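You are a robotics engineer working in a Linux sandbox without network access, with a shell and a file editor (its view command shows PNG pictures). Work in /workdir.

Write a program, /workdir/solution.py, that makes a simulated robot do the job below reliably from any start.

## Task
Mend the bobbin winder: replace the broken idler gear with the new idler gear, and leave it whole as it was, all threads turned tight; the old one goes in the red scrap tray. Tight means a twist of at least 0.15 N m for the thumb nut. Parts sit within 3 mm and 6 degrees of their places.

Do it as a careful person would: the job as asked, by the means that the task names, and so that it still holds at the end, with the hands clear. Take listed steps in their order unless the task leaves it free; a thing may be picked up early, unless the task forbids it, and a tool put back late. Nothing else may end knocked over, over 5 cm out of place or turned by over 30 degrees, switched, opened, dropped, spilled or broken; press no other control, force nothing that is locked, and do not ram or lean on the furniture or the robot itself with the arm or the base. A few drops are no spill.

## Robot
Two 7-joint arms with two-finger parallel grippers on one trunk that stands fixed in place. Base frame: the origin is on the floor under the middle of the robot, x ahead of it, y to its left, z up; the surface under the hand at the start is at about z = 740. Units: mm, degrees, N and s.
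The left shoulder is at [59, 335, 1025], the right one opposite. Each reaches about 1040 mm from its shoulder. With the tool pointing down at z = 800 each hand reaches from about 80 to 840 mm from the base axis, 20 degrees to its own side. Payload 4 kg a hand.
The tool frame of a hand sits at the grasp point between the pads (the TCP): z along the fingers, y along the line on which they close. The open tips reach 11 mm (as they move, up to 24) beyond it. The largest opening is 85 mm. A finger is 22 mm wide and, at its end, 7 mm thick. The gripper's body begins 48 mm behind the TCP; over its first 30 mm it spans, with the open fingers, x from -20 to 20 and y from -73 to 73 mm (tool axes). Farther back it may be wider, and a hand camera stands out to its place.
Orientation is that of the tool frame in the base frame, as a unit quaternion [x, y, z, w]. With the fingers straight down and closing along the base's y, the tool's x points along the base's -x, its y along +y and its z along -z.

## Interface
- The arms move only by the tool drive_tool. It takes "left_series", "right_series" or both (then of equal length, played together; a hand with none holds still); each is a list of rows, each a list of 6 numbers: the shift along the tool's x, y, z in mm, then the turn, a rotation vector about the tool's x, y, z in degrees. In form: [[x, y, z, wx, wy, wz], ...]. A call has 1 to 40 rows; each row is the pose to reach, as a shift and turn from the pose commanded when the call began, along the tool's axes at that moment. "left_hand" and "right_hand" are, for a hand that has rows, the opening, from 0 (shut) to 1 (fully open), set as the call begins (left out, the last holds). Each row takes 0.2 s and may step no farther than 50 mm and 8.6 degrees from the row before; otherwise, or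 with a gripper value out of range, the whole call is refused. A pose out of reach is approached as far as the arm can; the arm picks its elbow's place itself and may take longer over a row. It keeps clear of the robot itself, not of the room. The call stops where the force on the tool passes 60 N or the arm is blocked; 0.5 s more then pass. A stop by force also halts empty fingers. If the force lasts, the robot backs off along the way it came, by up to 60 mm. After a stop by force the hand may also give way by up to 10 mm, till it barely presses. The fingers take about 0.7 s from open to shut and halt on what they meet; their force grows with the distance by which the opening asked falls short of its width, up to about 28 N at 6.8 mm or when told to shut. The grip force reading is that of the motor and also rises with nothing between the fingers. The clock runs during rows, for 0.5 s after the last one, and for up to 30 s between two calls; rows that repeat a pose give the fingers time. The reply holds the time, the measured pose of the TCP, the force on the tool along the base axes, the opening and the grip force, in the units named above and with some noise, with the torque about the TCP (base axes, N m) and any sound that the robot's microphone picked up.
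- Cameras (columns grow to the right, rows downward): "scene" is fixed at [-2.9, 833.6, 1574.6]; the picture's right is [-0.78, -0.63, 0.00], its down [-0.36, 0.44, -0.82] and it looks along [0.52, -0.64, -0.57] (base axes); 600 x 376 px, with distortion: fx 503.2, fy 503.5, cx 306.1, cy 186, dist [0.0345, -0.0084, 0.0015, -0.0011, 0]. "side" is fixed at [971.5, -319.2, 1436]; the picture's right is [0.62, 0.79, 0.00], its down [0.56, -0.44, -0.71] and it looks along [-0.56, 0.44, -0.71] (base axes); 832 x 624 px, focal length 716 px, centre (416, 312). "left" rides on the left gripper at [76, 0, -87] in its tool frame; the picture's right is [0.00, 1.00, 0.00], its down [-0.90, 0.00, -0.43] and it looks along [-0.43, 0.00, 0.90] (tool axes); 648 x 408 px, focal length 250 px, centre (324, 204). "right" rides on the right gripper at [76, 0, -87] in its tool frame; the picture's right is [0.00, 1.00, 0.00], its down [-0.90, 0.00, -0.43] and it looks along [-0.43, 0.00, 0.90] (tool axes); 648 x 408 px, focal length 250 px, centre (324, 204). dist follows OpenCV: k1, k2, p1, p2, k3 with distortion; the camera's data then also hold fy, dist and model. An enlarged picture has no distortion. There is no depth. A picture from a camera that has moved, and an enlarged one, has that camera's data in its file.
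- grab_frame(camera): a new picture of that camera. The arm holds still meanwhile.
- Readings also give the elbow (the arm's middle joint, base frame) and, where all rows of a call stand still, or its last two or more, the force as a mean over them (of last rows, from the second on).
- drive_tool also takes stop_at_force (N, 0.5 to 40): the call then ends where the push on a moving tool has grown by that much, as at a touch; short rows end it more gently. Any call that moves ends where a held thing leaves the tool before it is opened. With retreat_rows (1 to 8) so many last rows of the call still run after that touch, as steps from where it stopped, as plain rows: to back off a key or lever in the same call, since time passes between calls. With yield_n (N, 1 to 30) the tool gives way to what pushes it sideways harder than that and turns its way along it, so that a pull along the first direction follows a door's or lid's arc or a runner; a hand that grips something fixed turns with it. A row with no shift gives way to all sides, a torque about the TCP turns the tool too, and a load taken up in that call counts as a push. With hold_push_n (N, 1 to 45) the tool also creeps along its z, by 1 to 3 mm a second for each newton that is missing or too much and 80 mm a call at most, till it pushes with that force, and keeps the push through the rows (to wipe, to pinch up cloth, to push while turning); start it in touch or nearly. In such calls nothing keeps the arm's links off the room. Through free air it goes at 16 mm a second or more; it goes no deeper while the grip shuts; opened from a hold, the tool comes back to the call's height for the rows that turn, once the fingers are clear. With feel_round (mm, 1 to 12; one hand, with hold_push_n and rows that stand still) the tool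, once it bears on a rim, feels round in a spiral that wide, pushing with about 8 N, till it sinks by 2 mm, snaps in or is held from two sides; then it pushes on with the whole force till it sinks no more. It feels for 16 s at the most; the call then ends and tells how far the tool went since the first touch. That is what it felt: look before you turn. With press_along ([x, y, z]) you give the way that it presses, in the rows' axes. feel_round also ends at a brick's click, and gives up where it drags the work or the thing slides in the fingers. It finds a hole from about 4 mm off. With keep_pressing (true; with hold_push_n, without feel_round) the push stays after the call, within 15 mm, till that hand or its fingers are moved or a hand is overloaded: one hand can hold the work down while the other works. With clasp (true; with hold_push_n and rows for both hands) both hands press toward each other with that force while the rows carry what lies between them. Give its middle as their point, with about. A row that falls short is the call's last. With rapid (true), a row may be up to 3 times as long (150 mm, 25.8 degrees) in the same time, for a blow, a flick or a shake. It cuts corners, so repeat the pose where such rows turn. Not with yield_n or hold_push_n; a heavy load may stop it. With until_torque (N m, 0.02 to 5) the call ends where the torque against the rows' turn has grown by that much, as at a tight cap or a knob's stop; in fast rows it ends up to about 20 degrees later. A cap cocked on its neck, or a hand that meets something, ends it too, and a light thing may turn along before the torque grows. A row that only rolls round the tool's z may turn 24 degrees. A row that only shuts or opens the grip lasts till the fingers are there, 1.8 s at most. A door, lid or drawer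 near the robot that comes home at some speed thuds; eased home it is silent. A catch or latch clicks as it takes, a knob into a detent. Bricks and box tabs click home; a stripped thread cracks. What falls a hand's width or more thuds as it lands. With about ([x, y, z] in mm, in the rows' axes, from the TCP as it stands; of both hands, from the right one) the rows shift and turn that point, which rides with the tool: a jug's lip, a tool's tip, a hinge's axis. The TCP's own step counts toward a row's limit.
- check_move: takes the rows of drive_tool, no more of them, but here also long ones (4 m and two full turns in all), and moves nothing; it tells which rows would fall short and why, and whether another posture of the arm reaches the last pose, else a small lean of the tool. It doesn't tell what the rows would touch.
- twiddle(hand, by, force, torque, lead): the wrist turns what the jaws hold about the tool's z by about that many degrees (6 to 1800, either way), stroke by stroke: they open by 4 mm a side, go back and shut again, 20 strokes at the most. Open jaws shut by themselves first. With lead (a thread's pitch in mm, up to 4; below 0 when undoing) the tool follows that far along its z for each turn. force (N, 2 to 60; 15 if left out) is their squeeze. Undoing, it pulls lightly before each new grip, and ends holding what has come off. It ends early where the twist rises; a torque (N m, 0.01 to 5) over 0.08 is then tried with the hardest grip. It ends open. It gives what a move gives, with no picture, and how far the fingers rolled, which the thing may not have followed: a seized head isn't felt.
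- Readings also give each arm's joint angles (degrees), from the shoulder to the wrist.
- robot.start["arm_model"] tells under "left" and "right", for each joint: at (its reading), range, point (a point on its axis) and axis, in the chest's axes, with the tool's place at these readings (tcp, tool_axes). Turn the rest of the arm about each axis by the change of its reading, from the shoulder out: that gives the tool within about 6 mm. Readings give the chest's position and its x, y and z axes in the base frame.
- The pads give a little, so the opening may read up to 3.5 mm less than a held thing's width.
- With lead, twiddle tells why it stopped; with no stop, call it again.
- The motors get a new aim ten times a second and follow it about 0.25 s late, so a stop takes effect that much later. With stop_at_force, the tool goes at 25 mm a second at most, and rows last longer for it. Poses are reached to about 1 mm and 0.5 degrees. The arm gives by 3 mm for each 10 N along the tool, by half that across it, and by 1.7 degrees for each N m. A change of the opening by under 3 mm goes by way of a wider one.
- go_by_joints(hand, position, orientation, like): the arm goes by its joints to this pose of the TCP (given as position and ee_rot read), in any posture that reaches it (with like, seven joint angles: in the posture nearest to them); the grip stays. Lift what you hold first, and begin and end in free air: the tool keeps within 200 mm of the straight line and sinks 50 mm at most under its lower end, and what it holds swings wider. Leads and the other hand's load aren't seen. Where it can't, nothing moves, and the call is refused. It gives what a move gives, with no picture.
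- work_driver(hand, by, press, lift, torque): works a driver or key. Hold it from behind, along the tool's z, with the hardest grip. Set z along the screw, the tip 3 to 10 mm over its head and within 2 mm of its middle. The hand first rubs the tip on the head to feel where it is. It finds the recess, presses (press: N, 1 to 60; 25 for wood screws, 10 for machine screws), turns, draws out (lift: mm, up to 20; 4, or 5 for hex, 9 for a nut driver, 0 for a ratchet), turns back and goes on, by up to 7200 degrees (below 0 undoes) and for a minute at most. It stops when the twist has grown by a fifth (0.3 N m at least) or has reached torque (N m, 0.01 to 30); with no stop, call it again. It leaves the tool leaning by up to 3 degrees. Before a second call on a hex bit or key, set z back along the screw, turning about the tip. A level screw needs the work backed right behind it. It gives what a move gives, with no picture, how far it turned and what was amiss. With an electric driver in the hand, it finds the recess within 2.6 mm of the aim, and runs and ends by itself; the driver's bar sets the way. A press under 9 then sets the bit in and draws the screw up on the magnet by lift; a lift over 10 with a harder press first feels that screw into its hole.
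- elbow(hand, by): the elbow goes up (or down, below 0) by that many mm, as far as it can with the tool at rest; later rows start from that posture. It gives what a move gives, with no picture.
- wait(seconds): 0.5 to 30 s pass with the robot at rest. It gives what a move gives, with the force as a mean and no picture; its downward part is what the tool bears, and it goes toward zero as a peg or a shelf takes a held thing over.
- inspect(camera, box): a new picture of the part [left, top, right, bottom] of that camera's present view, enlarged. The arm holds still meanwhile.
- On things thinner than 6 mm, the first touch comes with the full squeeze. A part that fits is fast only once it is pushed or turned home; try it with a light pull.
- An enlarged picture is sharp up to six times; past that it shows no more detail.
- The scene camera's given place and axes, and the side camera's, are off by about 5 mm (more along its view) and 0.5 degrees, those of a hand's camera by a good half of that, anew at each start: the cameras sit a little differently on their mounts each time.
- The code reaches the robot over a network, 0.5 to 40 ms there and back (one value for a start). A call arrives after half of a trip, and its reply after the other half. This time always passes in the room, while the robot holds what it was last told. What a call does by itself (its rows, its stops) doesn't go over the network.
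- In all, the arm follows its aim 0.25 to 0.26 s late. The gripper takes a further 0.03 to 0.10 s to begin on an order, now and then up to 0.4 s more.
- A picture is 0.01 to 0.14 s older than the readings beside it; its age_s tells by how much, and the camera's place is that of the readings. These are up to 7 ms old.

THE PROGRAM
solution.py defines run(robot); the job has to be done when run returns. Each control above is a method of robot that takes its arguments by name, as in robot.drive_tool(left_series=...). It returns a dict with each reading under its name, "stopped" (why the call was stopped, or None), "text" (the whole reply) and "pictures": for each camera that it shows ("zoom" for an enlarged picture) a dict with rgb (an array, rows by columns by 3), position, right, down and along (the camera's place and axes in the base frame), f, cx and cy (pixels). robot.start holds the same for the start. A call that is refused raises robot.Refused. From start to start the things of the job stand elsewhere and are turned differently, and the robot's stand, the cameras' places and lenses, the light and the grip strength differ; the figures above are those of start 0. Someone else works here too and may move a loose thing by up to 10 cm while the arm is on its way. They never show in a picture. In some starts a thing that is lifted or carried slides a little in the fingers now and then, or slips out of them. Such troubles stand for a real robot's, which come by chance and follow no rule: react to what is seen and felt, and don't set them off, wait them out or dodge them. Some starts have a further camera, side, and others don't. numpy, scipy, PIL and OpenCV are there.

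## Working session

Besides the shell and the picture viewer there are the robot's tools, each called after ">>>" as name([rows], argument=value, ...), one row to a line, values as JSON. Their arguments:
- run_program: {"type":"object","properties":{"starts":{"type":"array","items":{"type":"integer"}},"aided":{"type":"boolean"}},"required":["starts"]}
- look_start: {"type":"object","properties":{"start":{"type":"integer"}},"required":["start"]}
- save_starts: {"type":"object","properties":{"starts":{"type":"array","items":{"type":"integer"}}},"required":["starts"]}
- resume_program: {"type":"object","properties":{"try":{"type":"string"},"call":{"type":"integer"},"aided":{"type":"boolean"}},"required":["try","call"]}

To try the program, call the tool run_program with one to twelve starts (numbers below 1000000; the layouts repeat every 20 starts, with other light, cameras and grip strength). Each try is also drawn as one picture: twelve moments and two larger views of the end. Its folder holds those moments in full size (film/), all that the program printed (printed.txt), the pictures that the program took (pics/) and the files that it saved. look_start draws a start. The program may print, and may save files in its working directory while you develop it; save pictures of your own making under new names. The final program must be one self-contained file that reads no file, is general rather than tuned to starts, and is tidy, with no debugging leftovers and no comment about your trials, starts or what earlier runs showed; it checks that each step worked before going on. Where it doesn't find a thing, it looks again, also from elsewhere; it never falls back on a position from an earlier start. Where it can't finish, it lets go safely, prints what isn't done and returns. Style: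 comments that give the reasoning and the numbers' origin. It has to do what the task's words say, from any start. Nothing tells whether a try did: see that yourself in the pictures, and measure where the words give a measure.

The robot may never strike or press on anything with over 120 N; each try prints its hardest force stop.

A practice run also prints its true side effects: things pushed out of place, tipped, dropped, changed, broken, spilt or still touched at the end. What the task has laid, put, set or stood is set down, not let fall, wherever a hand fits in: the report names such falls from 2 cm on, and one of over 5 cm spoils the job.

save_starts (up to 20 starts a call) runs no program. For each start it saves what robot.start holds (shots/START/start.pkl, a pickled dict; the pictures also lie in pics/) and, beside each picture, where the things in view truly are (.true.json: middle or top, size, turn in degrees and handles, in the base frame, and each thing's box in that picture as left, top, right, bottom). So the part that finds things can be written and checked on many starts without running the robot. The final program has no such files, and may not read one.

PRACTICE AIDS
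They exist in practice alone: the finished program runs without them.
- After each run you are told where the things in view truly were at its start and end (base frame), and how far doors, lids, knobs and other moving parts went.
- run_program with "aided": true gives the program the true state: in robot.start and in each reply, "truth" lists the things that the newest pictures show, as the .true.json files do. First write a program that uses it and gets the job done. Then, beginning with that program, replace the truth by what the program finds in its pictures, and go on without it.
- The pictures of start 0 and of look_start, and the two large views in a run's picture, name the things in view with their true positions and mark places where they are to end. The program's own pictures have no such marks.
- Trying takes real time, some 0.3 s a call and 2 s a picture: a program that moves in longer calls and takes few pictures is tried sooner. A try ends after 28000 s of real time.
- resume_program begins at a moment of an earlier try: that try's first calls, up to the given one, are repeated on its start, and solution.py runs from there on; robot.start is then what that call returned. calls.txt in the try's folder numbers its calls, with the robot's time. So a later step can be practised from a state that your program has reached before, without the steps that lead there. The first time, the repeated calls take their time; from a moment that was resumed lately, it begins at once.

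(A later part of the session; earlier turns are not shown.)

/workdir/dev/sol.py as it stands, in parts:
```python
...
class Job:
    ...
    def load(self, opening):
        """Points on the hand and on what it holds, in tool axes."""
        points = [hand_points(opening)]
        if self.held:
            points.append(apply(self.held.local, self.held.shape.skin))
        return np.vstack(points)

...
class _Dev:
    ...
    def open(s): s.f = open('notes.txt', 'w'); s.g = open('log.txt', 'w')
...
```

View /tmp/c.png

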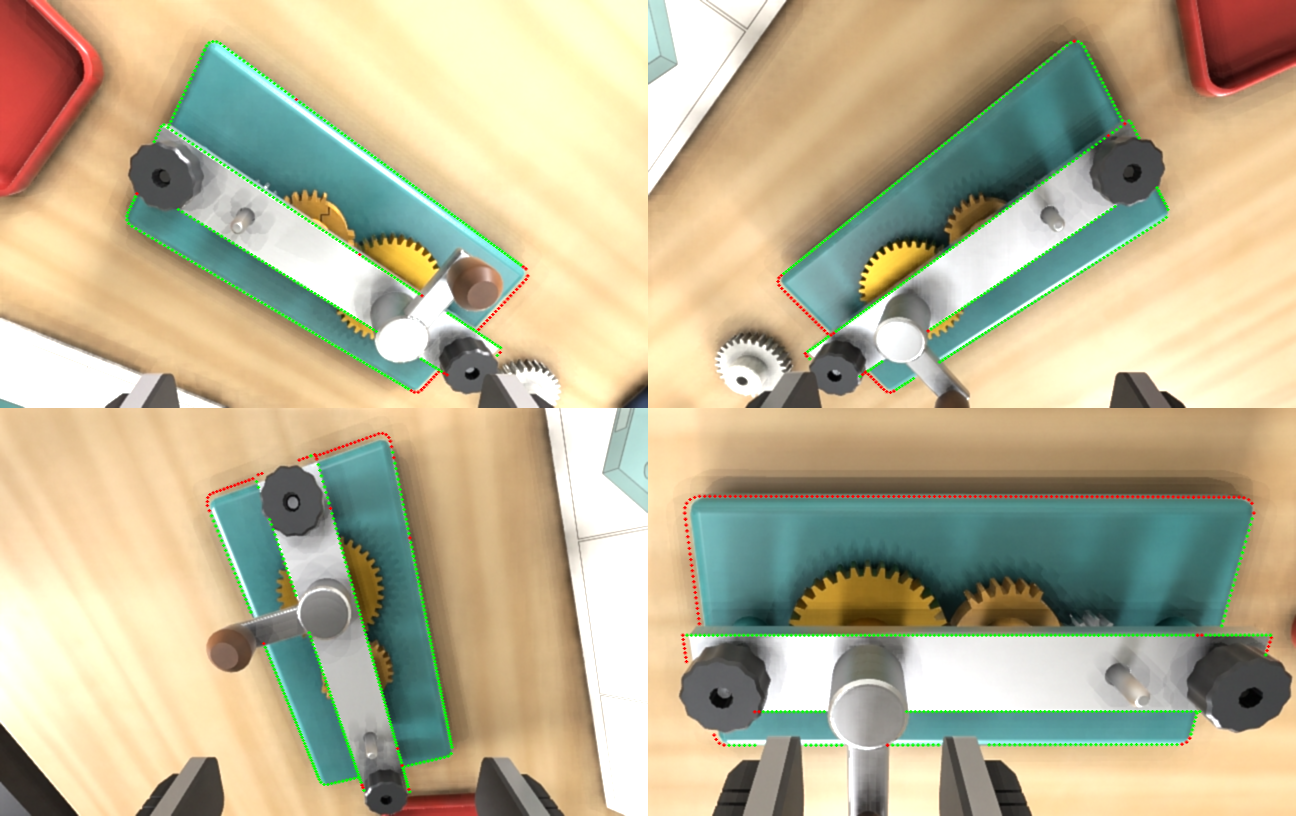

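```bash
cd /workdir; grep -n "TROUBLE" runs/032_start210/notes.txt | cut -c1-150; grep -B32 -A22 "TROUBLE the thumb nut isn't seen" runs/032_start210/notes.txt | cut -c1-240
```

```text
167:179 326.8 TROUBLE the bridge plate has slid in the fingers
260:237 408.1 TROUBLE the bridge plate needs a new grip
292:259 446.9 TROUBLE the bridge plate needs a new grip
323:281 485.9 TROUBLE the bridge plate needs a new grip
355:301 523.6 TROUBLE the bridge plate needs a new grip
386:322 561.7 TROUBLE the bridge plate needs a new grip
417:342 599.3 TROUBLE the bridge plate needs a new grip
450:361 636.5 TROUBLE the bridge plate needs a new grip
482:383 675.9 TROUBLE the bridge plate needs a new grip
508:402 708.2 TROUBLE the bridge plate has slid in the fingers
637:517 890.9 TROUBLE the thumb nut isn't seen on its seat
773:675 1193.5 TROUBLE the crank needs a new grip
497 869.3    fit 117 BED+ pic 123 (458.4 143.6 740.2 | -91.7 t0.0) score 0.55 d [-0.17, 3.34, -0.0]
498 869.3    fit 118 NUT pic 124 (460.9 220.6 792.5 | -91.8 t0.0) score 0.80 d [0.11, -0.03, -1.71]
498 869.3   mounted thumb nut -1.71 (-77.0 0.1 52.3 | -0.0 t0.0)
498 869.3       truth [('bobbin winder bed', [459.0, 143.0, 773.0], -92.0, 0, [740.0, 806.0]), ('thumb nut', [462.0, 220.0, 802.0], 155.0, 0, [794.0, 810.0]), ('thumb nut', [557.0, 65.0, 748.0], -26.0, 0, [740.0, 756.0])]
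498 869.3 STEP put the second nut back
498 869.3    chose (556.8 64.5 765.4 | 146.3 t180.0) margin 10
498 869.3   travel (556.8 64.5 810.4 | 146.3 t180.0) 5 top 858.54
500 871.6    fit 119 NUT pic 125 (557.4 64.7 740.2 | 145.7 t0.0) score 0.80 d [0.59, 0.21, 0.0]
500 871.6   take thumb nut (557.4 64.7 740.2 | 145.7 t0.0) 
500 871.6       truth [('bobbin winder bed', [459.0, 143.0, 773.0], -92.0, 0, [740.0, 806.0]), ('thumb nut', [462.0, 220.0, 802.0], 155.0, 0, [794.0, 810.0]), ('thumb nut', [557.0, 65.0, 748.0], -26.0, 0, [740.0, 756.0])]
504 876.4    settled 2 [-0.7, 0.31, -0.31, -0.0, -0.0, 0.13]
505 877.5   gripped 23.8 37.5 [-0.1, 0.8, 0.5]
506 877.5    fit 120 NUT pic 126 (558.3 65.1 740.3 | 145.6 t0.0) score 0.75 d [0.67, -0.28, 0.0]
506 877.5    gripped at thumb nut share 0.75 change [0.66, -0.28, -0.0, 0.0, 0.02, 0.04] local (-0.1 -0.3 24.9 | 0.3 t180.0)
506 877.5       truth [('thumb nut', [462.0, 220.0, 802.0], 155.0, 0, [794.0, 810.0]), ('thumb nut', [558.0, 65.0, 748.0], -26.0, 1, [740.0, 756.0])]
507 879.0   travel (456.2 68.4 852.2 | 178.6 t180.0) 7 top 852.21
509 881.5    fit 121 BED+ pic 127 (459.8 142.0 740.2 | -91.9 t0.0) score 0.61 d [1.34, -1.68, 0.0]
510 881.5    fit 122 NUT pic 128 (454.1 69.4 825.3 | 178.0 t0.5) score 0.71 d [-2.2, 0.04, 2.6]
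510 881.5    in hand thumb nut moved 0.59 before 0.6 share 0.71 change [-2.24, 0.04, 2.6, 0.06, 0.29, -0.03]
510 881.5       truth [('thumb nut', [462.0, 220.0, 802.0], 155.0, 0, [794.0, 810.0]), ('thumb nut', [456.0, 69.0, 836.0], 6.0, 0, [828.0, 844.0])]
511 883.2    settled 0 [0.33, 0.42, 0.45, 0.23, -0.03, -0.09]
511 883.2       truth [('bobbin winder bed', [459.0, 143.0, 773.0], -92.0, 0, [740.0, 806.0]), ('thumb nut', [462.0, 220.0, 802.0], 155.0, 0, [794.0, 810.0]), ('thumb nut', [456.0, 67.0, 817.0], 6.0, 0, [809.0, 825.0])]
512 884.6       > drive_tool ["stopped in row 4 (left hand): the force on the tool changed by as much as was asked; the commanded pose now lies on the row's line, as far along as the tool got"] F [-0.8, -0.4, -0.2] o 23.8
512 884.6    lowered [0.38, 0.73, 5.45]
513 886.0       > drive_tool ["stopped in row 5 (left hand): the force on the tool changed by as much as was asked; the commanded pose now lies on the row's line, as far along as the tool got"] F [-0.5, 0.0, 1.2] o 23.8
513 886.0    lowered [0.28, 0.43, 5.35]
514 888.6       > drive_tool ['the left tool went since the first touch: [-0.5, 1.0, -5.6]', 'stopped in row 2 (left hand): it sank and bears again, or is held from two sides; the commanded pose is now the measured one'] F [0.3, -0.2, 0.3] 
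514 888.6    felt [-0.12, 1.53, -0.35] stopped in row 2 (left hand): it sank and bears again, or is held from two sides; the commanded pose is now the measured one
516 890.9    fit 123 BED+ pic 129 (459.8 141.0 740.2 | -91.9 t0.0) score 0.56 d [0.06, -0.93, 0.0]
517 890.9    fit 124 NUT pic 130 (457.2 67.3 801.0 | -91.8 t0.0) score 0.44 d [-0.03, 1.27, 6.82]
517 890.9   mounted thumb nut None (75.0 0.0 60.0 | -90.0 t0.0)
517 890.9       truth [('bobbin winder bed', [459.0, 143.0, 773.0], -92.0, 0, [740.0, 806.0]), ('thumb nut', [461.0, 220.0, 802.0], 155.0, 0, [794.0, 810.0]), ('thumb nut', [456.0, 68.0, 808.0], 7.0, 0, [800.0, 816.0])]
517 890.9 TROUBLE the thumb nut isn't seen on its seat
517 890.9       truth [('thumb nut', [461.0, 220.0, 802.0], 155.0, 0, [794.0, 810.0]), ('thumb nut', [456.0, 68.0, 808.0], 7.0, 0, [800.0, 816.0])]
518 893.6   travel (400.0 130.0 1110.0 | 178.4 t180.0) 5 top 1110.0
520 904.2 unwound left [400.0, 129.8, 1109.9] [3.7, 14.0, -35.2, 81.3, 8.0, 87.2, 141.6]
520 904.2   travel (457.3 66.1 870.4 | 178.1 t180.0) 9 top 1083.03
522 907.5    fit 125 BED+ pic 131 (459.9 143.4 740.2 | -91.9 t0.0) score 0.62 d [0.05, 2.37, 0.0]
523 907.5    fit 126 NUT pic 132 (457.1 68.3 800.6 | -92.5 t0.0) score 0.78 d [-0.28, -0.16, 6.39]
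523 907.5   take thumb nut (457.1 68.3 800.6 | -92.5 t0.0) 
523 907.5       truth [('bobbin winder bed', [459.0, 143.0, 773.0], -92.0, 0, [740.0, 806.0]), ('thumb nut', [461.0, 220.0, 802.0], 155.0, 0, [794.0, 810.0]), ('thumb nut', [456.0, 68.0, 808.0], 7.0, 0, [800.0, 816.0])]
523 907.5   travel (457.4 68.4 870.4 | 43.1 t180.0) 7 top 870.87
528 915.4    settled 2 [-0.56, -0.37, -0.18, 0.04, -0.11, 0.1]
529 917.6    undo 1 [457.9, 66.8, 824.4] [1.9, -0.5, -0.9] 23.2
531 921.5    undo 2 [456.4, 68.0, 825.7] [0.0, -0.6, 1.2] 22.7
533 925.9    undo 3 [456.5, 68.0, 825.3] [-1.2, 1.7, 0.8] 22.6
535 930.0    undo 4 [456.7, 68.3, 826.0] [-3.0, -1.0, 0.7] 22.8
537 934.3    undo 5 [456.4, 68.2, 825.6] [-2.4, 1.0, 0.1] 22.8
539 938.8    undo 6 [456.1, 68.7, 825.8] [-2.8, 2.7, 2.4] 22.4
541 943.5    undo 7 [456.8, 68.1, 825.2] [-0.4, 0.5, 0.3] 22.4
543 947.7    undo 8 [456.2, 68.4, 825.2] [-2.6, 1.5, 0.8] 22.5
545 951.9    undo 9 [456.3, 68.7, 826.1] [-2.9, 0.2, -0.1] 22.0
547 956.1    undo 10 [455.9, 68.9, 826.0] [-3.6, 3.0, 0.0] 22.4
549 960.9    undo 11 [456.2, 69.3, 825.6] [-4.1, 3.1, 0.6] 22.4
551 965.7    undo 12 [456.3, 68.4, 826.1] [-3.9, 2.8, -0.3] 21.9
```

```bash
cd /workdir; cat runs/031_start210/printed.txt | cut -c1-200 | tail -50; ls runs/031_start210; ls runs/031_start210/pics | grep png | tail -60 | tr '\n' ' '
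```

```text
the bridge plate needs a new grip; going on from there
the bridge plate needs a new grip; going on from there
the bridge plate needs a new grip; going on from there
the bridge plate needs a new grip; going on from there
the bridge plate needs a new grip; going on from there
the bridge plate needs a new grip; going on from there
the bridge plate has left the fingers; going on from there
the bridge plate needs a new grip; going on from there
the bridge plate needs a new grip; going on from there
the bridge plate needs a new grip; going on from there
the bridge plate needs a new grip; going on from there
the bridge plate has slid in the fingers; going on from there
the fingers missed the thumb nut; going on from there
Stopped: the thumb nut is nowhere to be seen. Not done: put the first nut back, turn the first nut tight, put the second nut back, turn the second nut tight, put the crank back.
calls.txt
film
film.png
pics
printed.txt
solution.py
538_zoom.png 539_zoom.png 540_zoom.png 542_zoom.png 550_zoom.png 551_left.png 552_zoom.png 553_zoom.png 554_zoom.png 555_zoom.png 558_left.png 559_zoom.png 561_left.png 563_left.png 565_left.png 567_zoom.png 570_zoom.png 572_zoom.png 574_zoom.png 576_zoom.png 578_zoom.png 584_zoom.png 586_zoom.png 588_left.png 590_left.png 592_left.png 594_zoom.png 596_zoom.png 598_zoom.png 600_left.png 603_left.png 605_left.png 607_zoom.png 609_zoom.png 611_zoom.png 613_zoom.png 615_zoom.png 617_zoom.png 620_zoom.png 622_zoom.png 624_zoom.png 626_left.png 628_left.png 631_left.png 633_zoom.png 635_zoom.png 637_zoom.png 643_zoom.png 645_zoom.png 652_zoom.png 654_zoom.png 656_left.png 658_left.png 660_left.png 662_zoom.png 664_zoom.png 666_zoom.png 668_zoom.png 670_zoom.png 672_zoom.png 
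```

```bash
cd /workdir/runs/031_start210; python3 - <<'E'
import cv2,numpy as np
n=['550_zoom','551_left','552_zoom','553_zoom','554_zoom','555_zoom','558_left','559_zoom','561_left','563_left','565_left','567_zoom']
ims=[cv2.resize(cv2.imread(f'pics/{x}.png'),(486,306)) for x in n]
for im,x in zip(ims,n): cv2.putText(im,x,(4,20),0,.7,(255,0,255),2)
cv2.imwrite('/tmp/c.png',np.vstack([np.hstack(ims[i:i+3]) for i in range(0,12,3)]))
E
sed -n 545,592p calls.txt | cut -c1-160; ls pics | grep png | head -60 | tr '\n' ' '
```

```text
545 983.9 s drive_tool
546 983.9 s grab_frame
547 986.4 s drive_tool
548 986.5 s grab_frame
549 990.7 s drive_tool
550 990.7 s inspect
551 993.3 s drive_tool
552 993.3 s inspect
553 996.0 s drive_tool
554 996.0 s inspect
555 1004.7 s drive_tool
556 1004.7 s inspect
557 1007.0 s drive_tool
558 1007.0 s inspect
559 1009.9 s drive_tool
560 1009.9 s inspect
561 1014.4 s check_move
562 1018.5 s drive_tool
563 1018.5 s inspect
564 1021.5 s drive_tool
565 1021.5 s inspect
566 1024.0 s drive_tool
567 1024.0 s inspect
568 1032.6 s drive_tool
569 1032.6 s grab_frame
570 1034.9 s drive_tool
571 1035.0 s grab_frame
572 1037.5 s drive_tool
573 1037.5 s grab_frame
574 1041.8 s drive_tool
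575 1041.8 s inspect
576 1044.2 s drive_tool
577 1044.3 s inspect
578 1046.8 s drive_tool
579 1046.8 s inspect
580 1057.1 s drive_tool
581 1060.0 s drive_tool
582 1070.9 s go_by_joints
583 1070.9 s check_move
584 1074.2 s drive_tool
585 1074.3 s inspect
586 1077.8 s drive_tool
587 1077.8 s inspect
588 1086.7 s drive_tool
589 1089.5 s drive_tool
590 1102.1 s go_by_joints
591 1102.1 s check_move
592 1105.4 s drive_tool
000_left.png 000_right.png 000_scene.png 000_side.png 004_left.png 005_left.png 006_zoom.png 007_zoom.png 008_zoom.png 009_zoom.png 011_left.png 012_zoom.png 014_left.png 015_zoom.png 021_zoom.png 023_zoom.png 026_zoom.png 028_left.png 029_zoom.png 030_zoom.png 031_zoom.png 034_zoom.png 035_zoom.png 042_zoom.png 048_zoom.png 052_zoom.png 054_zoom.png 055_zoom.png 127_zoom.png 131_zoom.png 134_zoom.png 136_zoom.png 137_zoom.png 203_zoom.png 207_zoom.png 210_zoom.png 212_zoom.png 213_zoom.png 219_zoom.png 223_zoom.png 225_zoom.png 228_zoom.png 230_zoom.png 231_zoom.png 235_zoom.png 238_zoom.png 240_zoom.png 243_zoom.png 245_zoom.png 250_zoom.png 253_zoom.png 254_zoom.png 259_zoom.png 260_zoom.png 262_zoom.png 268_zoom.png 271_zoom.png 272_zoom.png 274_zoom.png 276_zoom.png 
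```

View /tmp/c.png

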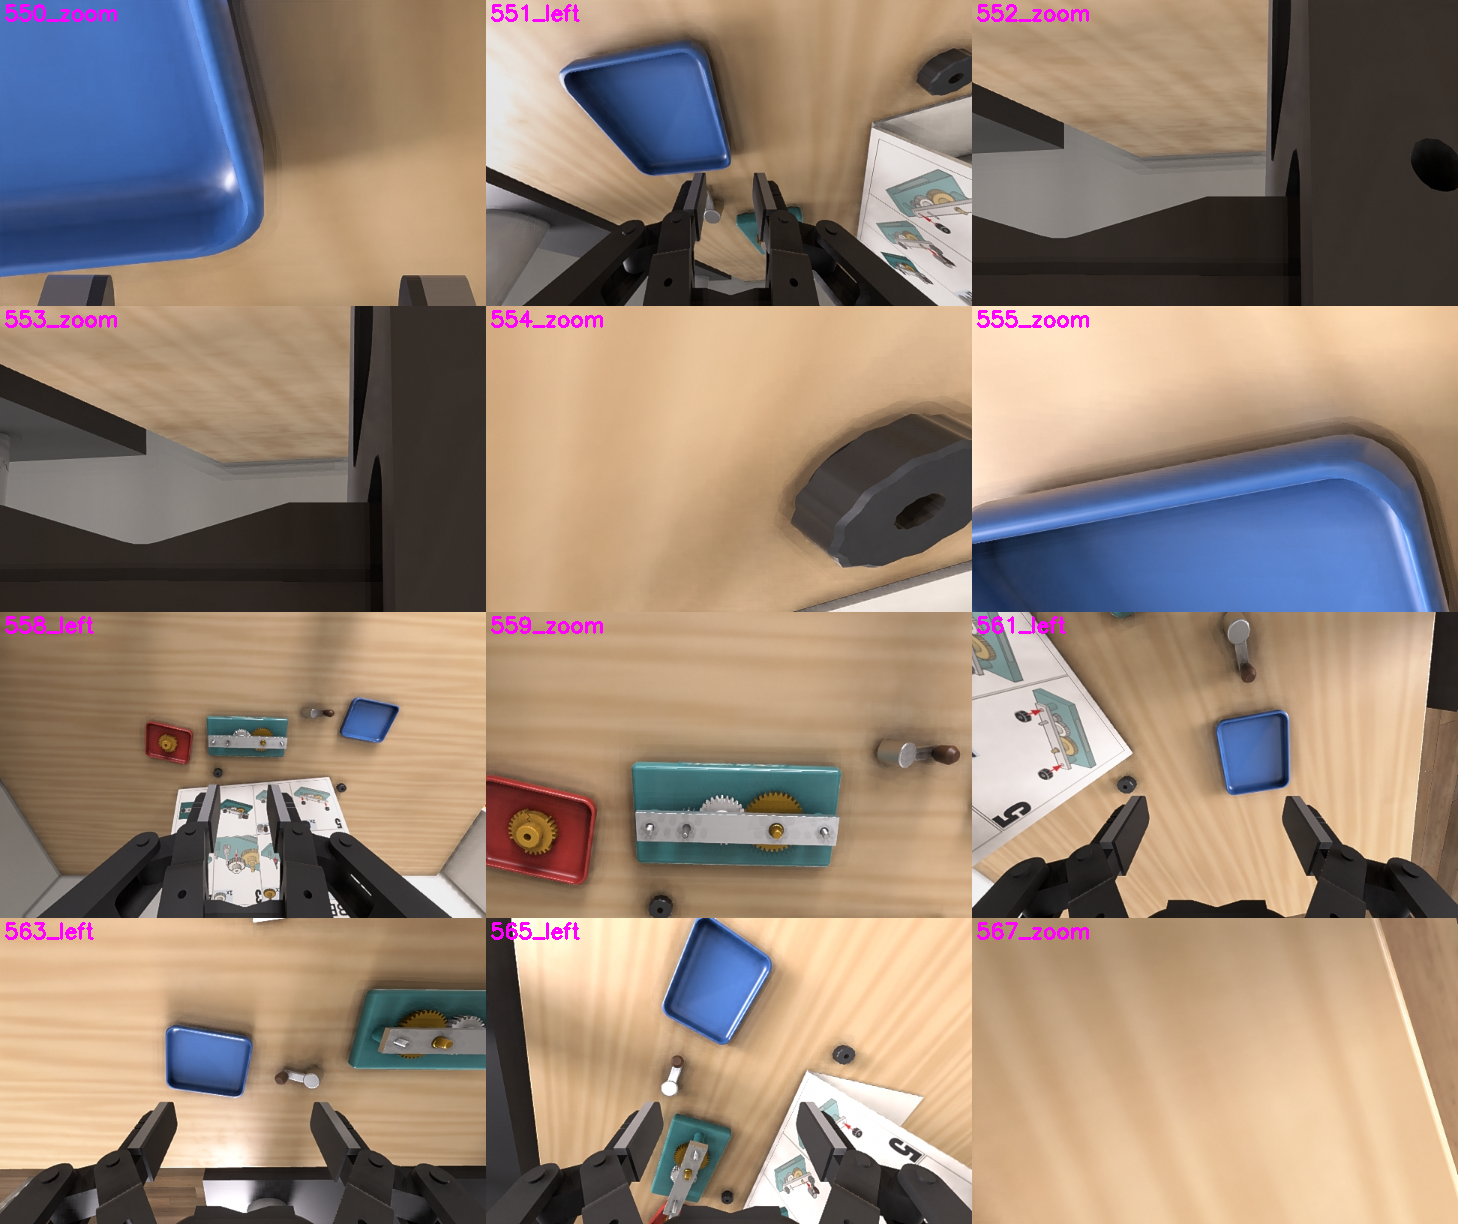

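```bash
cd /workdir; ls shots | tr '\n' ' '; python3 - <<'E'
import json,glob
for s in sorted(glob.glob('shots/*'),key=lambda x:int(x.split('/')[1])):
    got=None
    for f in glob.glob(s+'/pics/*.true.json')+glob.glob(s+'/*.true.json'):
        T=json.load(open(f))
        T=T if isinstance(T,list) else T.get('things',T)
        for t in T:
            if any(k in t['name'] for k in ('leaf','sheet','manual','instr')): got=t
    print(s,{k:v for k,v in (got or {}).items() if k!='box'})
E
python3 - <<'E'
import cv2,numpy as np,glob
ims=[]
for r in sorted(glob.glob('/workdir/runs/031*')):
    f=sorted(glob.glob(r+'/pics/*_left.png'))[2]
    im=cv2.resize(cv2.imread(f),(486,306)); cv2.putText(im,r[-3:]+' '+f[-12:-9],(4,20),0,.7,(255,0,255),2); ims.append(im)
cv2.imwrite('/tmp/c.png',np.vstack([np.hstack(ims[i:i+3]) for i in range(0,12,3)]))
E
```

```text
0 1 10 11 12 13 14 15 16 17 18 19 2 3 4 5 6 7 8 9 shots/0 {'name': 'bobbin winder leaflet', 'centre': [782.0, 143.0, 873.0], 'size': [420.0, 193.0, 265.0], 'yaw': -86.0, 'tilt': 0, 'foot_top_z': [740.0, 1005.0]}
shots/1 {'name': 'bobbin winder leaflet', 'centre': [693.0, 111.0, 873.0], 'size': [420.0, 193.0, 265.0], 'yaw': -90.0, 'tilt': 0, 'foot_top_z': [740.0, 1005.0]}
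shots/2 {'name': 'bobbin winder leaflet', 'centre': [719.0, 152.0, 873.0], 'size': [420.0, 193.0, 265.0], 'yaw': -94.0, 'tilt': 0, 'foot_top_z': [740.0, 1005.0]}
shots/3 {'name': 'bobbin winder leaflet', 'centre': [703.0, 58.0, 873.0], 'size': [420.0, 193.0, 265.0], 'yaw': -81.0, 'tilt': 0, 'foot_top_z': [740.0, 1005.0]}
shots/4 {'name': 'bobbin winder leaflet', 'centre': [680.0, 180.0, 873.0], 'size': [420.0, 193.0, 265.0], 'yaw': -95.0, 'tilt': 0, 'foot_top_z': [740.0, 1005.0]}
shots/5 {}
shots/6 {'name': 'bobbin winder leaflet', 'centre': [749.0, 97.0, 873.0], 'size': [420.0, 193.0, 265.0], 'yaw': -83.0, 'tilt': 0, 'foot_top_z': [740.0, 1005.0]}
shots/7 {'name': 'bobbin winder leaflet', 'centre': [786.0, 203.0, 873.0], 'size': [420.0, 193.0, 265.0], 'yaw': -94.0, 'tilt': 0, 'foot_top_z': [740.0, 1005.0]}
shots/8 {'name': 'bobbin winder leaflet', 'centre': [786.0, 76.0, 873.0], 'size': [420.0, 193.0, 265.0], 'yaw': -89.0, 'tilt': 0, 'foot_top_z': [740.0, 1005.0]}
shots/9 {'name': 'bobbin winder leaflet', 'centre': [742.0, 27.0, 873.0], 'size': [420.0, 193.0, 265.0], 'yaw': -80.0, 'tilt': 0, 'foot_top_z': [740.0, 1005.0]}
shots/10 {'name': 'bobbin winder leaflet', 'centre': [689.0, 166.0, 873.0], 'size': [420.0, 193.0, 265.0], 'yaw': -84.0, 'tilt': 0, 'foot_top_z': [740.0, 1005.0]}
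shots/11 {'name': 'bobbin winder leaflet', 'centre': [852.0, 60.0, 873.0], 'size': [420.0, 193.0, 265.0], 'yaw': -92.0, 'tilt': 0, 'foot_top_z': [740.0, 1005.0]}
shots/12 {'name': 'bobbin winder leaflet', 'centre': [690.0, 189.0, 873.0], 'size': [420.0, 193.0, 265.0], 'yaw': -98.0, 'tilt': 0, 'foot_top_z': [740.0, 1005.0]}
shots/13 {'name': 'bobbin winder leaflet', 'centre': [728.0, 166.0, 873.0], 'size': [420.0, 193.0, 265.0], 'yaw': -85.0, 'tilt': 0, 'foot_top_z': [740.0, 1005.0]}
shots/14 {'name': 'bobbin winder leaflet', 'centre': [696.0, 185.0, 873.0], 'size': [420.0, 193.0, 265.0], 'yaw': -96.0, 'tilt': 0, 'foot_top_z': [740.0, 1005.0]}
shots/15 {'name': 'bobbin winder leaflet', 'centre': [706.0, 162.0, 873.0], 'size': [420.0, 193.0, 265.0], 'yaw': -83.0, 'tilt': 0, 'foot_top_z': [740.0, 1005.0]}
shots/16 {'name': 'bobbin winder leaflet', 'centre': [793.0, 189.0, 873.0], 'size': [420.0, 193.0, 265.0], 'yaw': -79.0, 'tilt': 0, 'foot_top_z': [740.0, 1005.0]}
shots/17 {'name': 'bobbin winder leaflet', 'centre': [725.0, 127.0, 873.0], 'size': [420.0, 193.0, 265.0], 'yaw': -89.0, 'tilt': 0, 'foot_top_z': [740.0, 1005.0]}
shots/18 {'name': 'bobbin winder leaflet', 'centre': [777.0, 69.0, 873.0], 'size': [420.0, 193.0, 265.0], 'yaw': -84.0, 'tilt': 0, 'foot_top_z': [740.0, 1005.0]}
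shots/19 {'name': 'bobbin winder leaflet', 'centre': [800.0, 60.0, 873.0], 'size': [420.0, 193.0, 265.0], 'yaw': -95.0, 'tilt': 0, 'foot_top_z': [740.0, 1005.0]}
```

View /tmp/c.png

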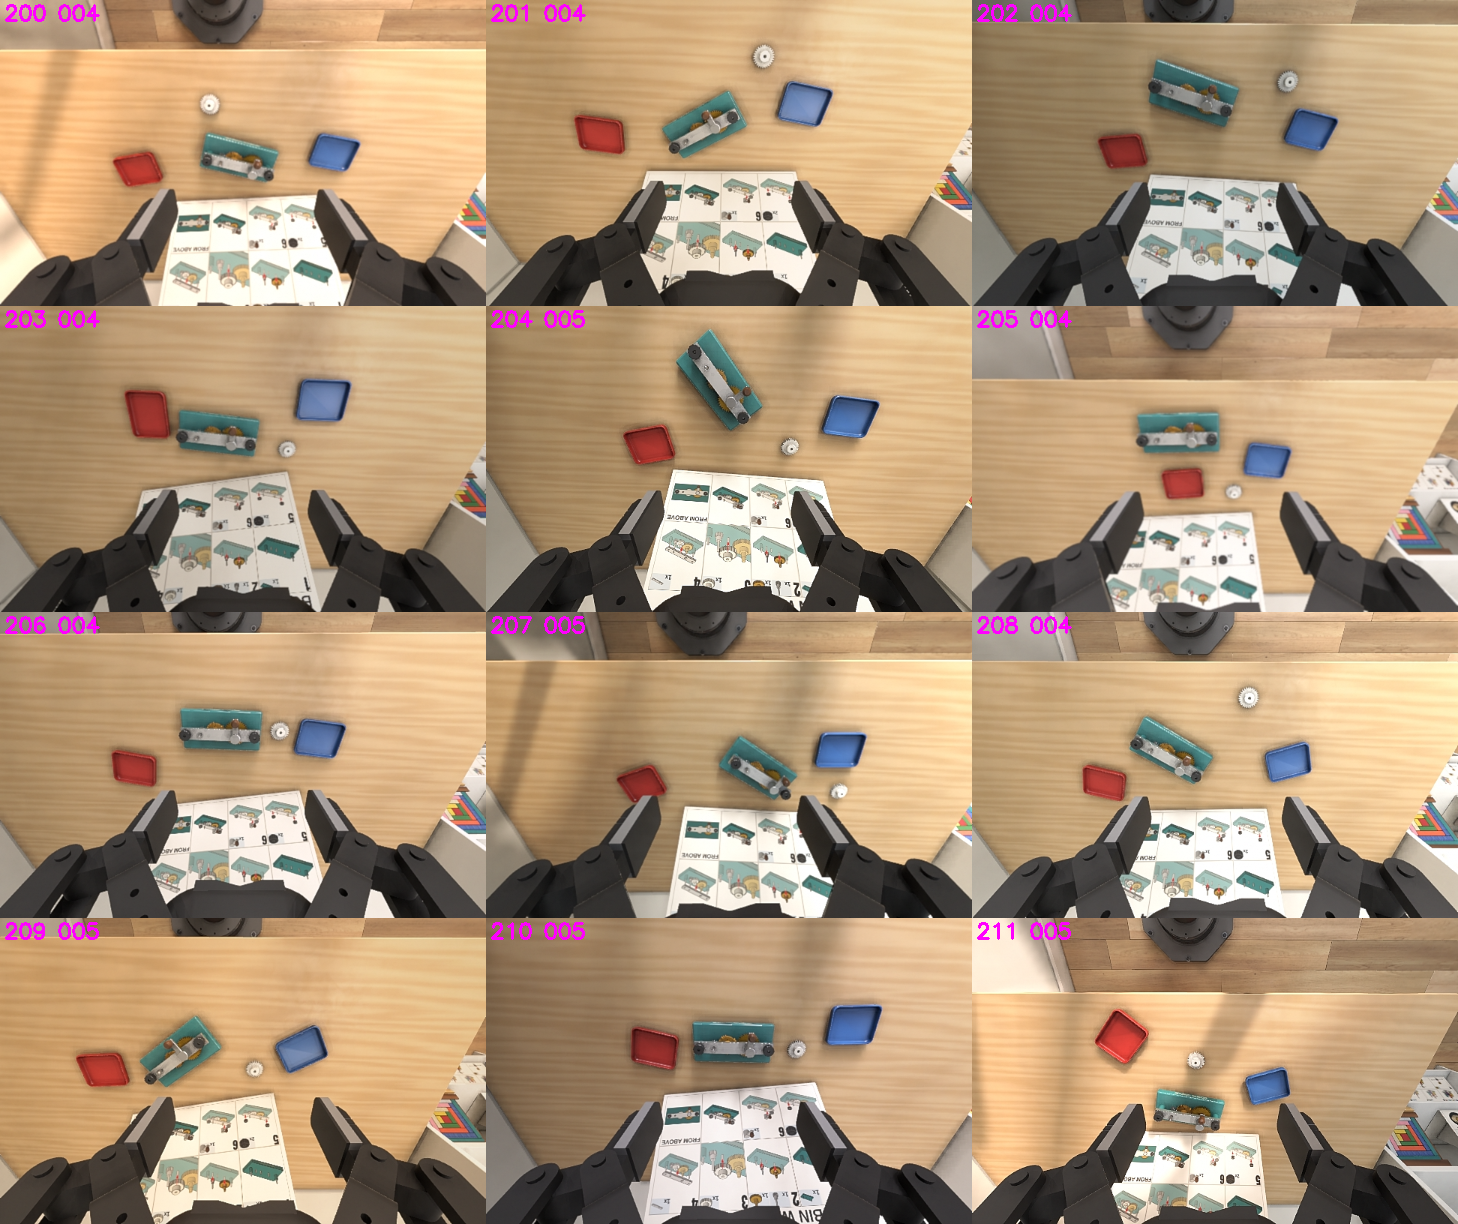

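```bash
cd /workdir; sed -n 1,186p src/a_shapes.py | sed -n '1,20p;95,186p'; sed -n 216,252p src/a_shapes.py; cat src/c_arm.py; cat dev/ed.py; cat dev/x10.py
```

```text
"""Mend the bobbin winder: swap its broken idler gear for the new one.

The crank, both thumb nuts and the bridge plate come off and are laid aside,
the broken gear goes in the red tray, the new one on its pin, and the rest goes
back on in reverse order. The left arm does all the work and its hand camera
all the measuring: the known outline of a thing is fitted to the edges in a
picture. Each step is checked by sight or feel before the next begins.

Units are mm, degrees, N and N m. A pose is a 4 x 4 matrix in the base frame.
"""
import math
from contextlib import suppress
from functools import cached_property, lru_cache

import cv2
import numpy as np
from numpy.linalg import inv, norm
from scipy.ndimage import gaussian_filter, maximum_filter, maximum_filter1d, minimum_filter1d
from scipy.spatial import ConvexHull
from scipy.spatial.transform import Rotation
def downward(place, yaw, lean=0.):
    """A tool pose with the fingers down; a lean above 0 lifts the camera's side."""
    return shift(*place) @ turn(z=yaw) @ turn(y=180 + lean)


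def grid(*sides):
    return np.stack(np.meshgrid(*sides, indexing='ij'), -1).reshape(-1, len(sides)).astype(float)


def span(reach, step):
    count = int(reach / step)
    return np.arange(-count, count + 1) * step


# ---------------------------------------------------------------- shapes

def ring(radius, z, x=0., y=0., corners=32):
    angle = np.arange(corners) * 2 * math.pi / corners
    return np.c_[x + radius * np.cos(angle), y + radius * np.sin(angle), np.full(corners, z)]


def lathe(profile, x=0., y=0., corners=32):
    """Corners of a round body, from its (radius, z) pairs."""
    return np.vstack([ring(radius, z, x, y, corners) for radius, z in profile])


def slab(half_x, half_y, profile):
    """Corners of a box with round ends; the halves reach to the roundings' middles."""
    return np.vstack([lathe(profile, x, y, 12) for x, y in grid((-half_x, half_x), (-half_y, half_y))])


def teeth(z):
    """An idler's rim: 28 teeth of module 1.5, 2.9 wide at the root and 1.4 at the tip."""
    tooth = [[19.1, -1.45, z], [22.45, -.7, z], [22.45, .7, z], [19.1, 1.45, z]]
    return np.vstack([apply(turn(z=k * TOOTH), tooth) for k in range(28)])


class Solid:
    """A convex body. Its silhouette is looked for if it has a tint (see TINTS)."""

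    def __init__(self, points, tint=None):
        hull = ConvexHull(points)
        self.points, self.tint = hull.points[hull.vertices], tint
        self.faces, self.normals = hull.points[hull.simplices], hull.equations[:, :3]
        self.planes = np.unique(hull.equations.round(4), axis=0)

    def showing(self, eye):
        """The corners of the silhouette. A glossy teal face loses its colour when seen at under 14 degrees."""
        if self.tint != 'teal':
            return self.points
        rays = eye - self.faces.mean(1)
        return self.faces[(rays * self.normals).sum(1) > math.sin(math.radians(14)) * norm(rays, axis=1)].reshape(-1, 3)

    def outside(self, points):
        """How far each point lies outside each face."""
        return points @ self.planes[:, :3].T + self.planes[:, 3]

    def hides(self, eye, points, grown):
        """Which lines of sight pass through the body, grown by that many mm."""
        near, far = self.outside(points) - grown, self.outside(eye) - grown
        crossing = near / np.where(near == far, 1e-9, near - far)
        enter = np.where(near >= far, crossing, 0).max(1)
        leave = np.where(near < far, crossing, 1).min(1)
        return np.maximum(enter, 0) < np.minimum(leave, 1)


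class Shape:
    """Solids, and sharp rims on their faces as (corners, 1 if facing up or -1 if down)."""

    def __init__(self, solids, rims=()):
        self.solids, self.rims = solids, rims
        self.points = np.vstack([solid.points for solid in solids] + [rim for rim, _ in rims])
        self.middle = (self.points.min(0) + self.points.max(0)) / 2
        self.radius = norm(self.points - self.middle, axis=1).max()

    @cached_property
    def skin(self):
        """Points some 5 mm apart all over the surface, to check clearances with."""
        points = [self.points]
        for solid in self.solids:
            low, high = solid.points.min(0), solid.points.max(0)
            cells = grid(*(np.linspace(a, b, int((b - a) / 5) + 2) for a, b in zip(low, high)))
            depth = solid.outside(cells).max(1)
            points.append(cells[(depth < .1) & (depth > -4)])
        return np.vstack(points)


# The sizes are those of this make of winder, as measured on its parts. A part's
# origin is the middle of its underside. The bed's x runs along the row of gears
# from the drive gear to the spindle.
TOOTH = 360 / 28
STUDS, DRIVE, PIN, SPINDLE = (-77., 75.), -35., 13., 43.
CRANK = Shape(
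    [Solid(lathe([(10.2, 0), (11, .8), (11, 23.7), (10.2, 24.5)]), 'any'),
     Solid(grid((-5.8, 5.8), (-41.7, 0), (20, 23.5)), 'any'),
     Solid(lathe([(4.5, 23.5), (7.1, 29.5), (8.3, 42), (5, 47.2)], y=-36, corners=24), 'any')],
    [(ring(10.2, 24.5), 1), (ring(10.2, 0), -1), (ring(4.3, 0), -1)])


FULL_OPENING = 85.


def fingertips(opening):
    """How far the tips reach past the TCP: they swing on links of 57 mm, 24 at the most."""
    return 24 - 57.15 + math.sqrt(57.15 ** 2 - (opening / 2 - 6) ** 2)


@lru_cache(maxsize=None)
def hand_shape(opening):
    """The hand in tool axes: pads, fingers, links, then body, camera and wrist."""
    pad, tip = opening / 2, fingertips(opening)
    solids = []
    for side in (1, -1):
        solids += [Solid(points * [1, side, 1]) for points in (
            grid((-11, 11), (pad, pad + 7.5), (tip - 38, tip)),
            np.vstack([grid((-8, 8), (pad + 7, pad + 14), (tip - 18,)),
                       grid((-13, 13), (pad, pad + 22), (tip - 48,))]),
            np.vstack([grid((-19, 19), (pad, pad + 27), (tip - 42,)),
                       grid((-20, 20), (8, min(73, pad + 50)), (-78,))]))]
    return Shape(solids + [Solid(grid((-20, 20), (-38, 38), (-78, -55))),
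                           Solid(lathe([(38, -78), (50, -130), (55, -350)], corners=12))])


# The camera's housing, left out of the hand because it hides nothing from its own lens.
HOUSING = Shape([Solid(grid((50, 105), (-25, 25), (-130, -78)))])


def hand_points(opening):
    return np.vstack([hand_shape(round(opening)).skin, HOUSING.skin])


# ---------------------------------------------------------------- moving

class Arm:
    """One arm. Rows count from the pose last commanded, so that is kept track of as the aim."""

    def __init__(self, robot, side):
        self.robot, self.side, self.reply = robot, side, robot.start
        joint = np.array(robot.start['arm_model'][side]['point'][1])
        self.shoulder = np.array(robot.start['chest position']) + joint @ np.array(robot.start['chest axes'])
        self.offset = np.zeros(3)
        self.aim = self.pose

    def read(self, name):
        return np.array(self.reply[f'{self.side}_{name}'], float)

    @property
    def opening(self):
        return float(np.clip(self.read('opening'), 0, FULL_OPENING))

    @property
    def pose(self):
        pose = shift(*self.read('position') + self.offset)
        pose[:3, :3] = Rotation.from_quat(self.read('ee_rot')).as_matrix()
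        return pose

    def believe(self, pose):
        """Tie the readings to the tool's place in the newest picture; they differ by some 0.3 mm."""
        change = (pose - self.pose)[:3, 3]
        self.offset, self.aim = self.offset + change, shift(*change) @ self.aim

    def trust(self, share):
        """Move the aim by a share toward the measured pose, so that a lasting error is made up for."""
        self.aim = self.aim @ as_pose(share * as_row(inv(self.aim) @ self.pose))

    def easy_yaw(self, place):
        """The yaw at which the last joint is in the middle of its range, elbow up."""
        x, y = (place - self.shoulder)[:2]
        return 172 + 1.15 * math.degrees(math.atan2(y, x))

    def yaw(self, pose):
        """A pose's yaw, counted so that turning to it never crosses the last joint's stop."""
        easy = self.easy_yaw(pose[:3, 3])
        return easy + wrap(heading(pose) - easy)

    def outward(self, place):
        """The level direction from the shoulder to a place."""
        way = (place - self.shoulder) * (1, 1, 0)
        return way / norm(way)

    def stretch(self, pose):
        """How far the wrist, 310 behind the TCP, is from the shoulder. The links of 421 and 314 span 243 to 735."""
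        return norm(apply(pose, (0, 0, -310)) - self.shoulder)

    def reaches(self, pose):
        return 260 < self.stretch(pose) < 708 and abs(self.yaw(pose) - self.easy_yaw(pose[:3, 3])) < 155

    def cramp(self, pose):
        """By how much a pose folds the arm more than leaves every joint room."""
        return max(0, 290 - self.stretch(pose))

    def manages(self, goal):
        """Whether the arm can go to a pose; the robot is asked if a joint may run to its end."""
        if slant(goal) < 35 and not self.cramp(goal):
            return True
        back = inv(self.aim)
        rows = [as_row(back @ pose).tolist() for pose in self.between(self.aim, goal, 100, 20)]
        return 'fall short' not in self.robot.check_move(**{f'{self.side}_series': rows})['text']

    def between(self, start, end, step, swing):
        """Poses from start (left out) to end, at most step mm and swing degrees apart."""
        yaw = self.yaw(end) - self.yaw(start)
        rest = as_row(inv(start) @ turn(z=-yaw) @ end)[3:]
        count = math.ceil(max(apart(start, end) / step, (abs(yaw) + norm(rest)) / swing, 1))
        return [moved_to(turn(z=yaw * t) @ start @ turn(*rest * t), start[:3, 3] * (1 - t) + end[:3, 3] * t)
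                for t in np.arange(1, count + 1) / count]

    def drive(self, rows, opening=None, **options):
        """One call of drive_tool; returns why it stopped, or None."""
        rows = np.asarray(rows, float)
        options[f'{self.side}_series'] = rows.tolist()
        if opening is not None:
            options[f'{self.side}_hand'] = min(opening / FULL_OPENING, 1.)
        self.reply = self.robot.drive_tool(**options)
        self.aim = self.aim @ as_pose(rows[-1])
        DEV.err(self)  #DEV
        # A stop or a push leaves the commanded pose where the tool got to.
        reset = self.reply['stopped'] or 'hold_push_n' in options or apart(self.aim, self.pose) > 8
        self.trust(1 if reset else .25)
        return self.reply['stopped']

    def follow(self, poses, step=40., swing=8., pause=0, **options):
        """Go through the poses, after that many still rows; returns why it stopped, or None."""
        way = [self.aim] * pause
        for start, end in zip([self.aim, *poses], poses):
            way += self.between(start, end, step, swing)
        for first in range(0, len(way), 40):
            back = inv(self.aim)
            stopped = self.drive([as_row(back @ pose) for pose in way[first:first + 40]], **options)
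            if stopped:
                return stopped
        return None

    def rise(self, height, **options):
        """Go straight up, or down if below 0; returns why it stopped, or None."""
        return self.follow([shift(z=height) @ self.aim], **options)

    def settle(self, goal):
        """Nudge the tool onto a pose. The joints move in steps, which leave it about 1 mm off."""
        for _ in range(3):
            if norm(as_row(inv(self.pose) @ goal)[:2]) < .55:
                break
            self.trust(.5)
            self.follow([goal])
        DEV.note('   settled', _, as_row(inv(self.pose) @ goal))  #DEV

    def set_fingers(self, opening):
        self.drive([np.zeros(6)] * 2, opening)

    def unwind(self, goal, joints):
        """Go to a pose high in free air in a known posture, whatever posture the arm is in."""
        try:
            self.reply = self.robot.go_by_joints(
                hand=self.side, position=goal[:3, 3].tolist(), like=list(joints),
                orientation=Rotation.from_matrix(goal[:3, :3]).as_quat().tolist())
            self.aim = self.pose
        except self.robot.Refused:
            DEV.note('go_by_joints refused')  #DEV
            self.follow([moved_to(self.aim, goal[:3, 3])])
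        DEV.note('unwound', self.side, self.read('position'), self.read('joint angles'))  #DEV
def sub(path, old, new):
    path='/workdir/src/'+{'a':'a_shapes','b':'b_vision','c':'c_arm','d':'d_bench','e':'e_job','z':'z_dev'}[path]+'.py'
    s=open(path).read(); assert s.count(old)==1, (path, old, s.count(old))
    open(path,'w').write(s.replace(old,new))
def between(path, start, end, new):
    path='/workdir/src/'+{'a':'a_shapes','b':'b_vision','c':'c_arm','d':'d_bench','e':'e_job','z':'z_dev'}[path]+'.py'
    s=open(path).read(); a=s.index(start); b=s.index(end,a) if end else len(s)
    open(path,'w').write(s[:a]+new+s[b:])


# deliberate slip-outs while lifting or carrying
_rng = None; _job = None; _plan = {}
_init, _take, _drive = Job.__init__, Job.take, Arm.drive
WHICH = ['take off the first nut', 'take off the second nut', 'take off the bridge plate', 'put the broken gear in the tray', 'fit the new gear', 'put the bridge plate back', 'put the first nut back', 'put the second nut back']
def _init2(self, robot):
    global _rng, _job
    _init(self, robot); _job = self
    _rng = np.random.default_rng(int(abs(np.array(robot.start['pictures']['left']['rgb'], float).sum())) % 100000)
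    names = [n for n, _ in self.steps() if 'find' not in n and 'tight' not in n]
    _plan['steps'] = set(_rng.choice(WHICH or names, min(COUNT, len(WHICH or names)), replace=False).tolist()); _plan['left'] = None
    DEV.note('PLAN', _plan['steps'])
_note = DEV.note
def _note2(*a):
    if a and a[0] == 'STEP':
        _plan['left'] = int(_rng.choice([0, 1], p=[.25, .75])) if a[1] in _plan['steps'] else None
    _note(*a)
DEV.note = _note2
def _drive2(self, rows, opening=None, **options):
    if _job and self is _job.arm and _job.held and _plan['left'] is not None and len(rows) > 3 and opening is None and (options.get('stop_at_force') or np.abs(np.array(rows)[:, :3]).max() > 12):
        if _plan['left'] == 0:
            _plan['left'] = None
            k = int(_rng.integers(len(rows) * (.6 if options.get('stop_at_force') else .15), max(len(rows) - 1, 3)))
            _drive(self, rows[:max(k, 1)], None, **options)
            _note('INJECT', _job.held.name, DEV.pose(_job.held.pose))
            _drive(self, [np.zeros(6)] * 2, self.opening + 14); _drive(self, [np.zeros(6)] * 2, 0)
            return 'left the tool'
        _plan['left'] -= 1
    return _drive(self, rows, opening, **options)
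Job.__init__, Arm.drive = _init2, _drive2
COUNT = 4
```

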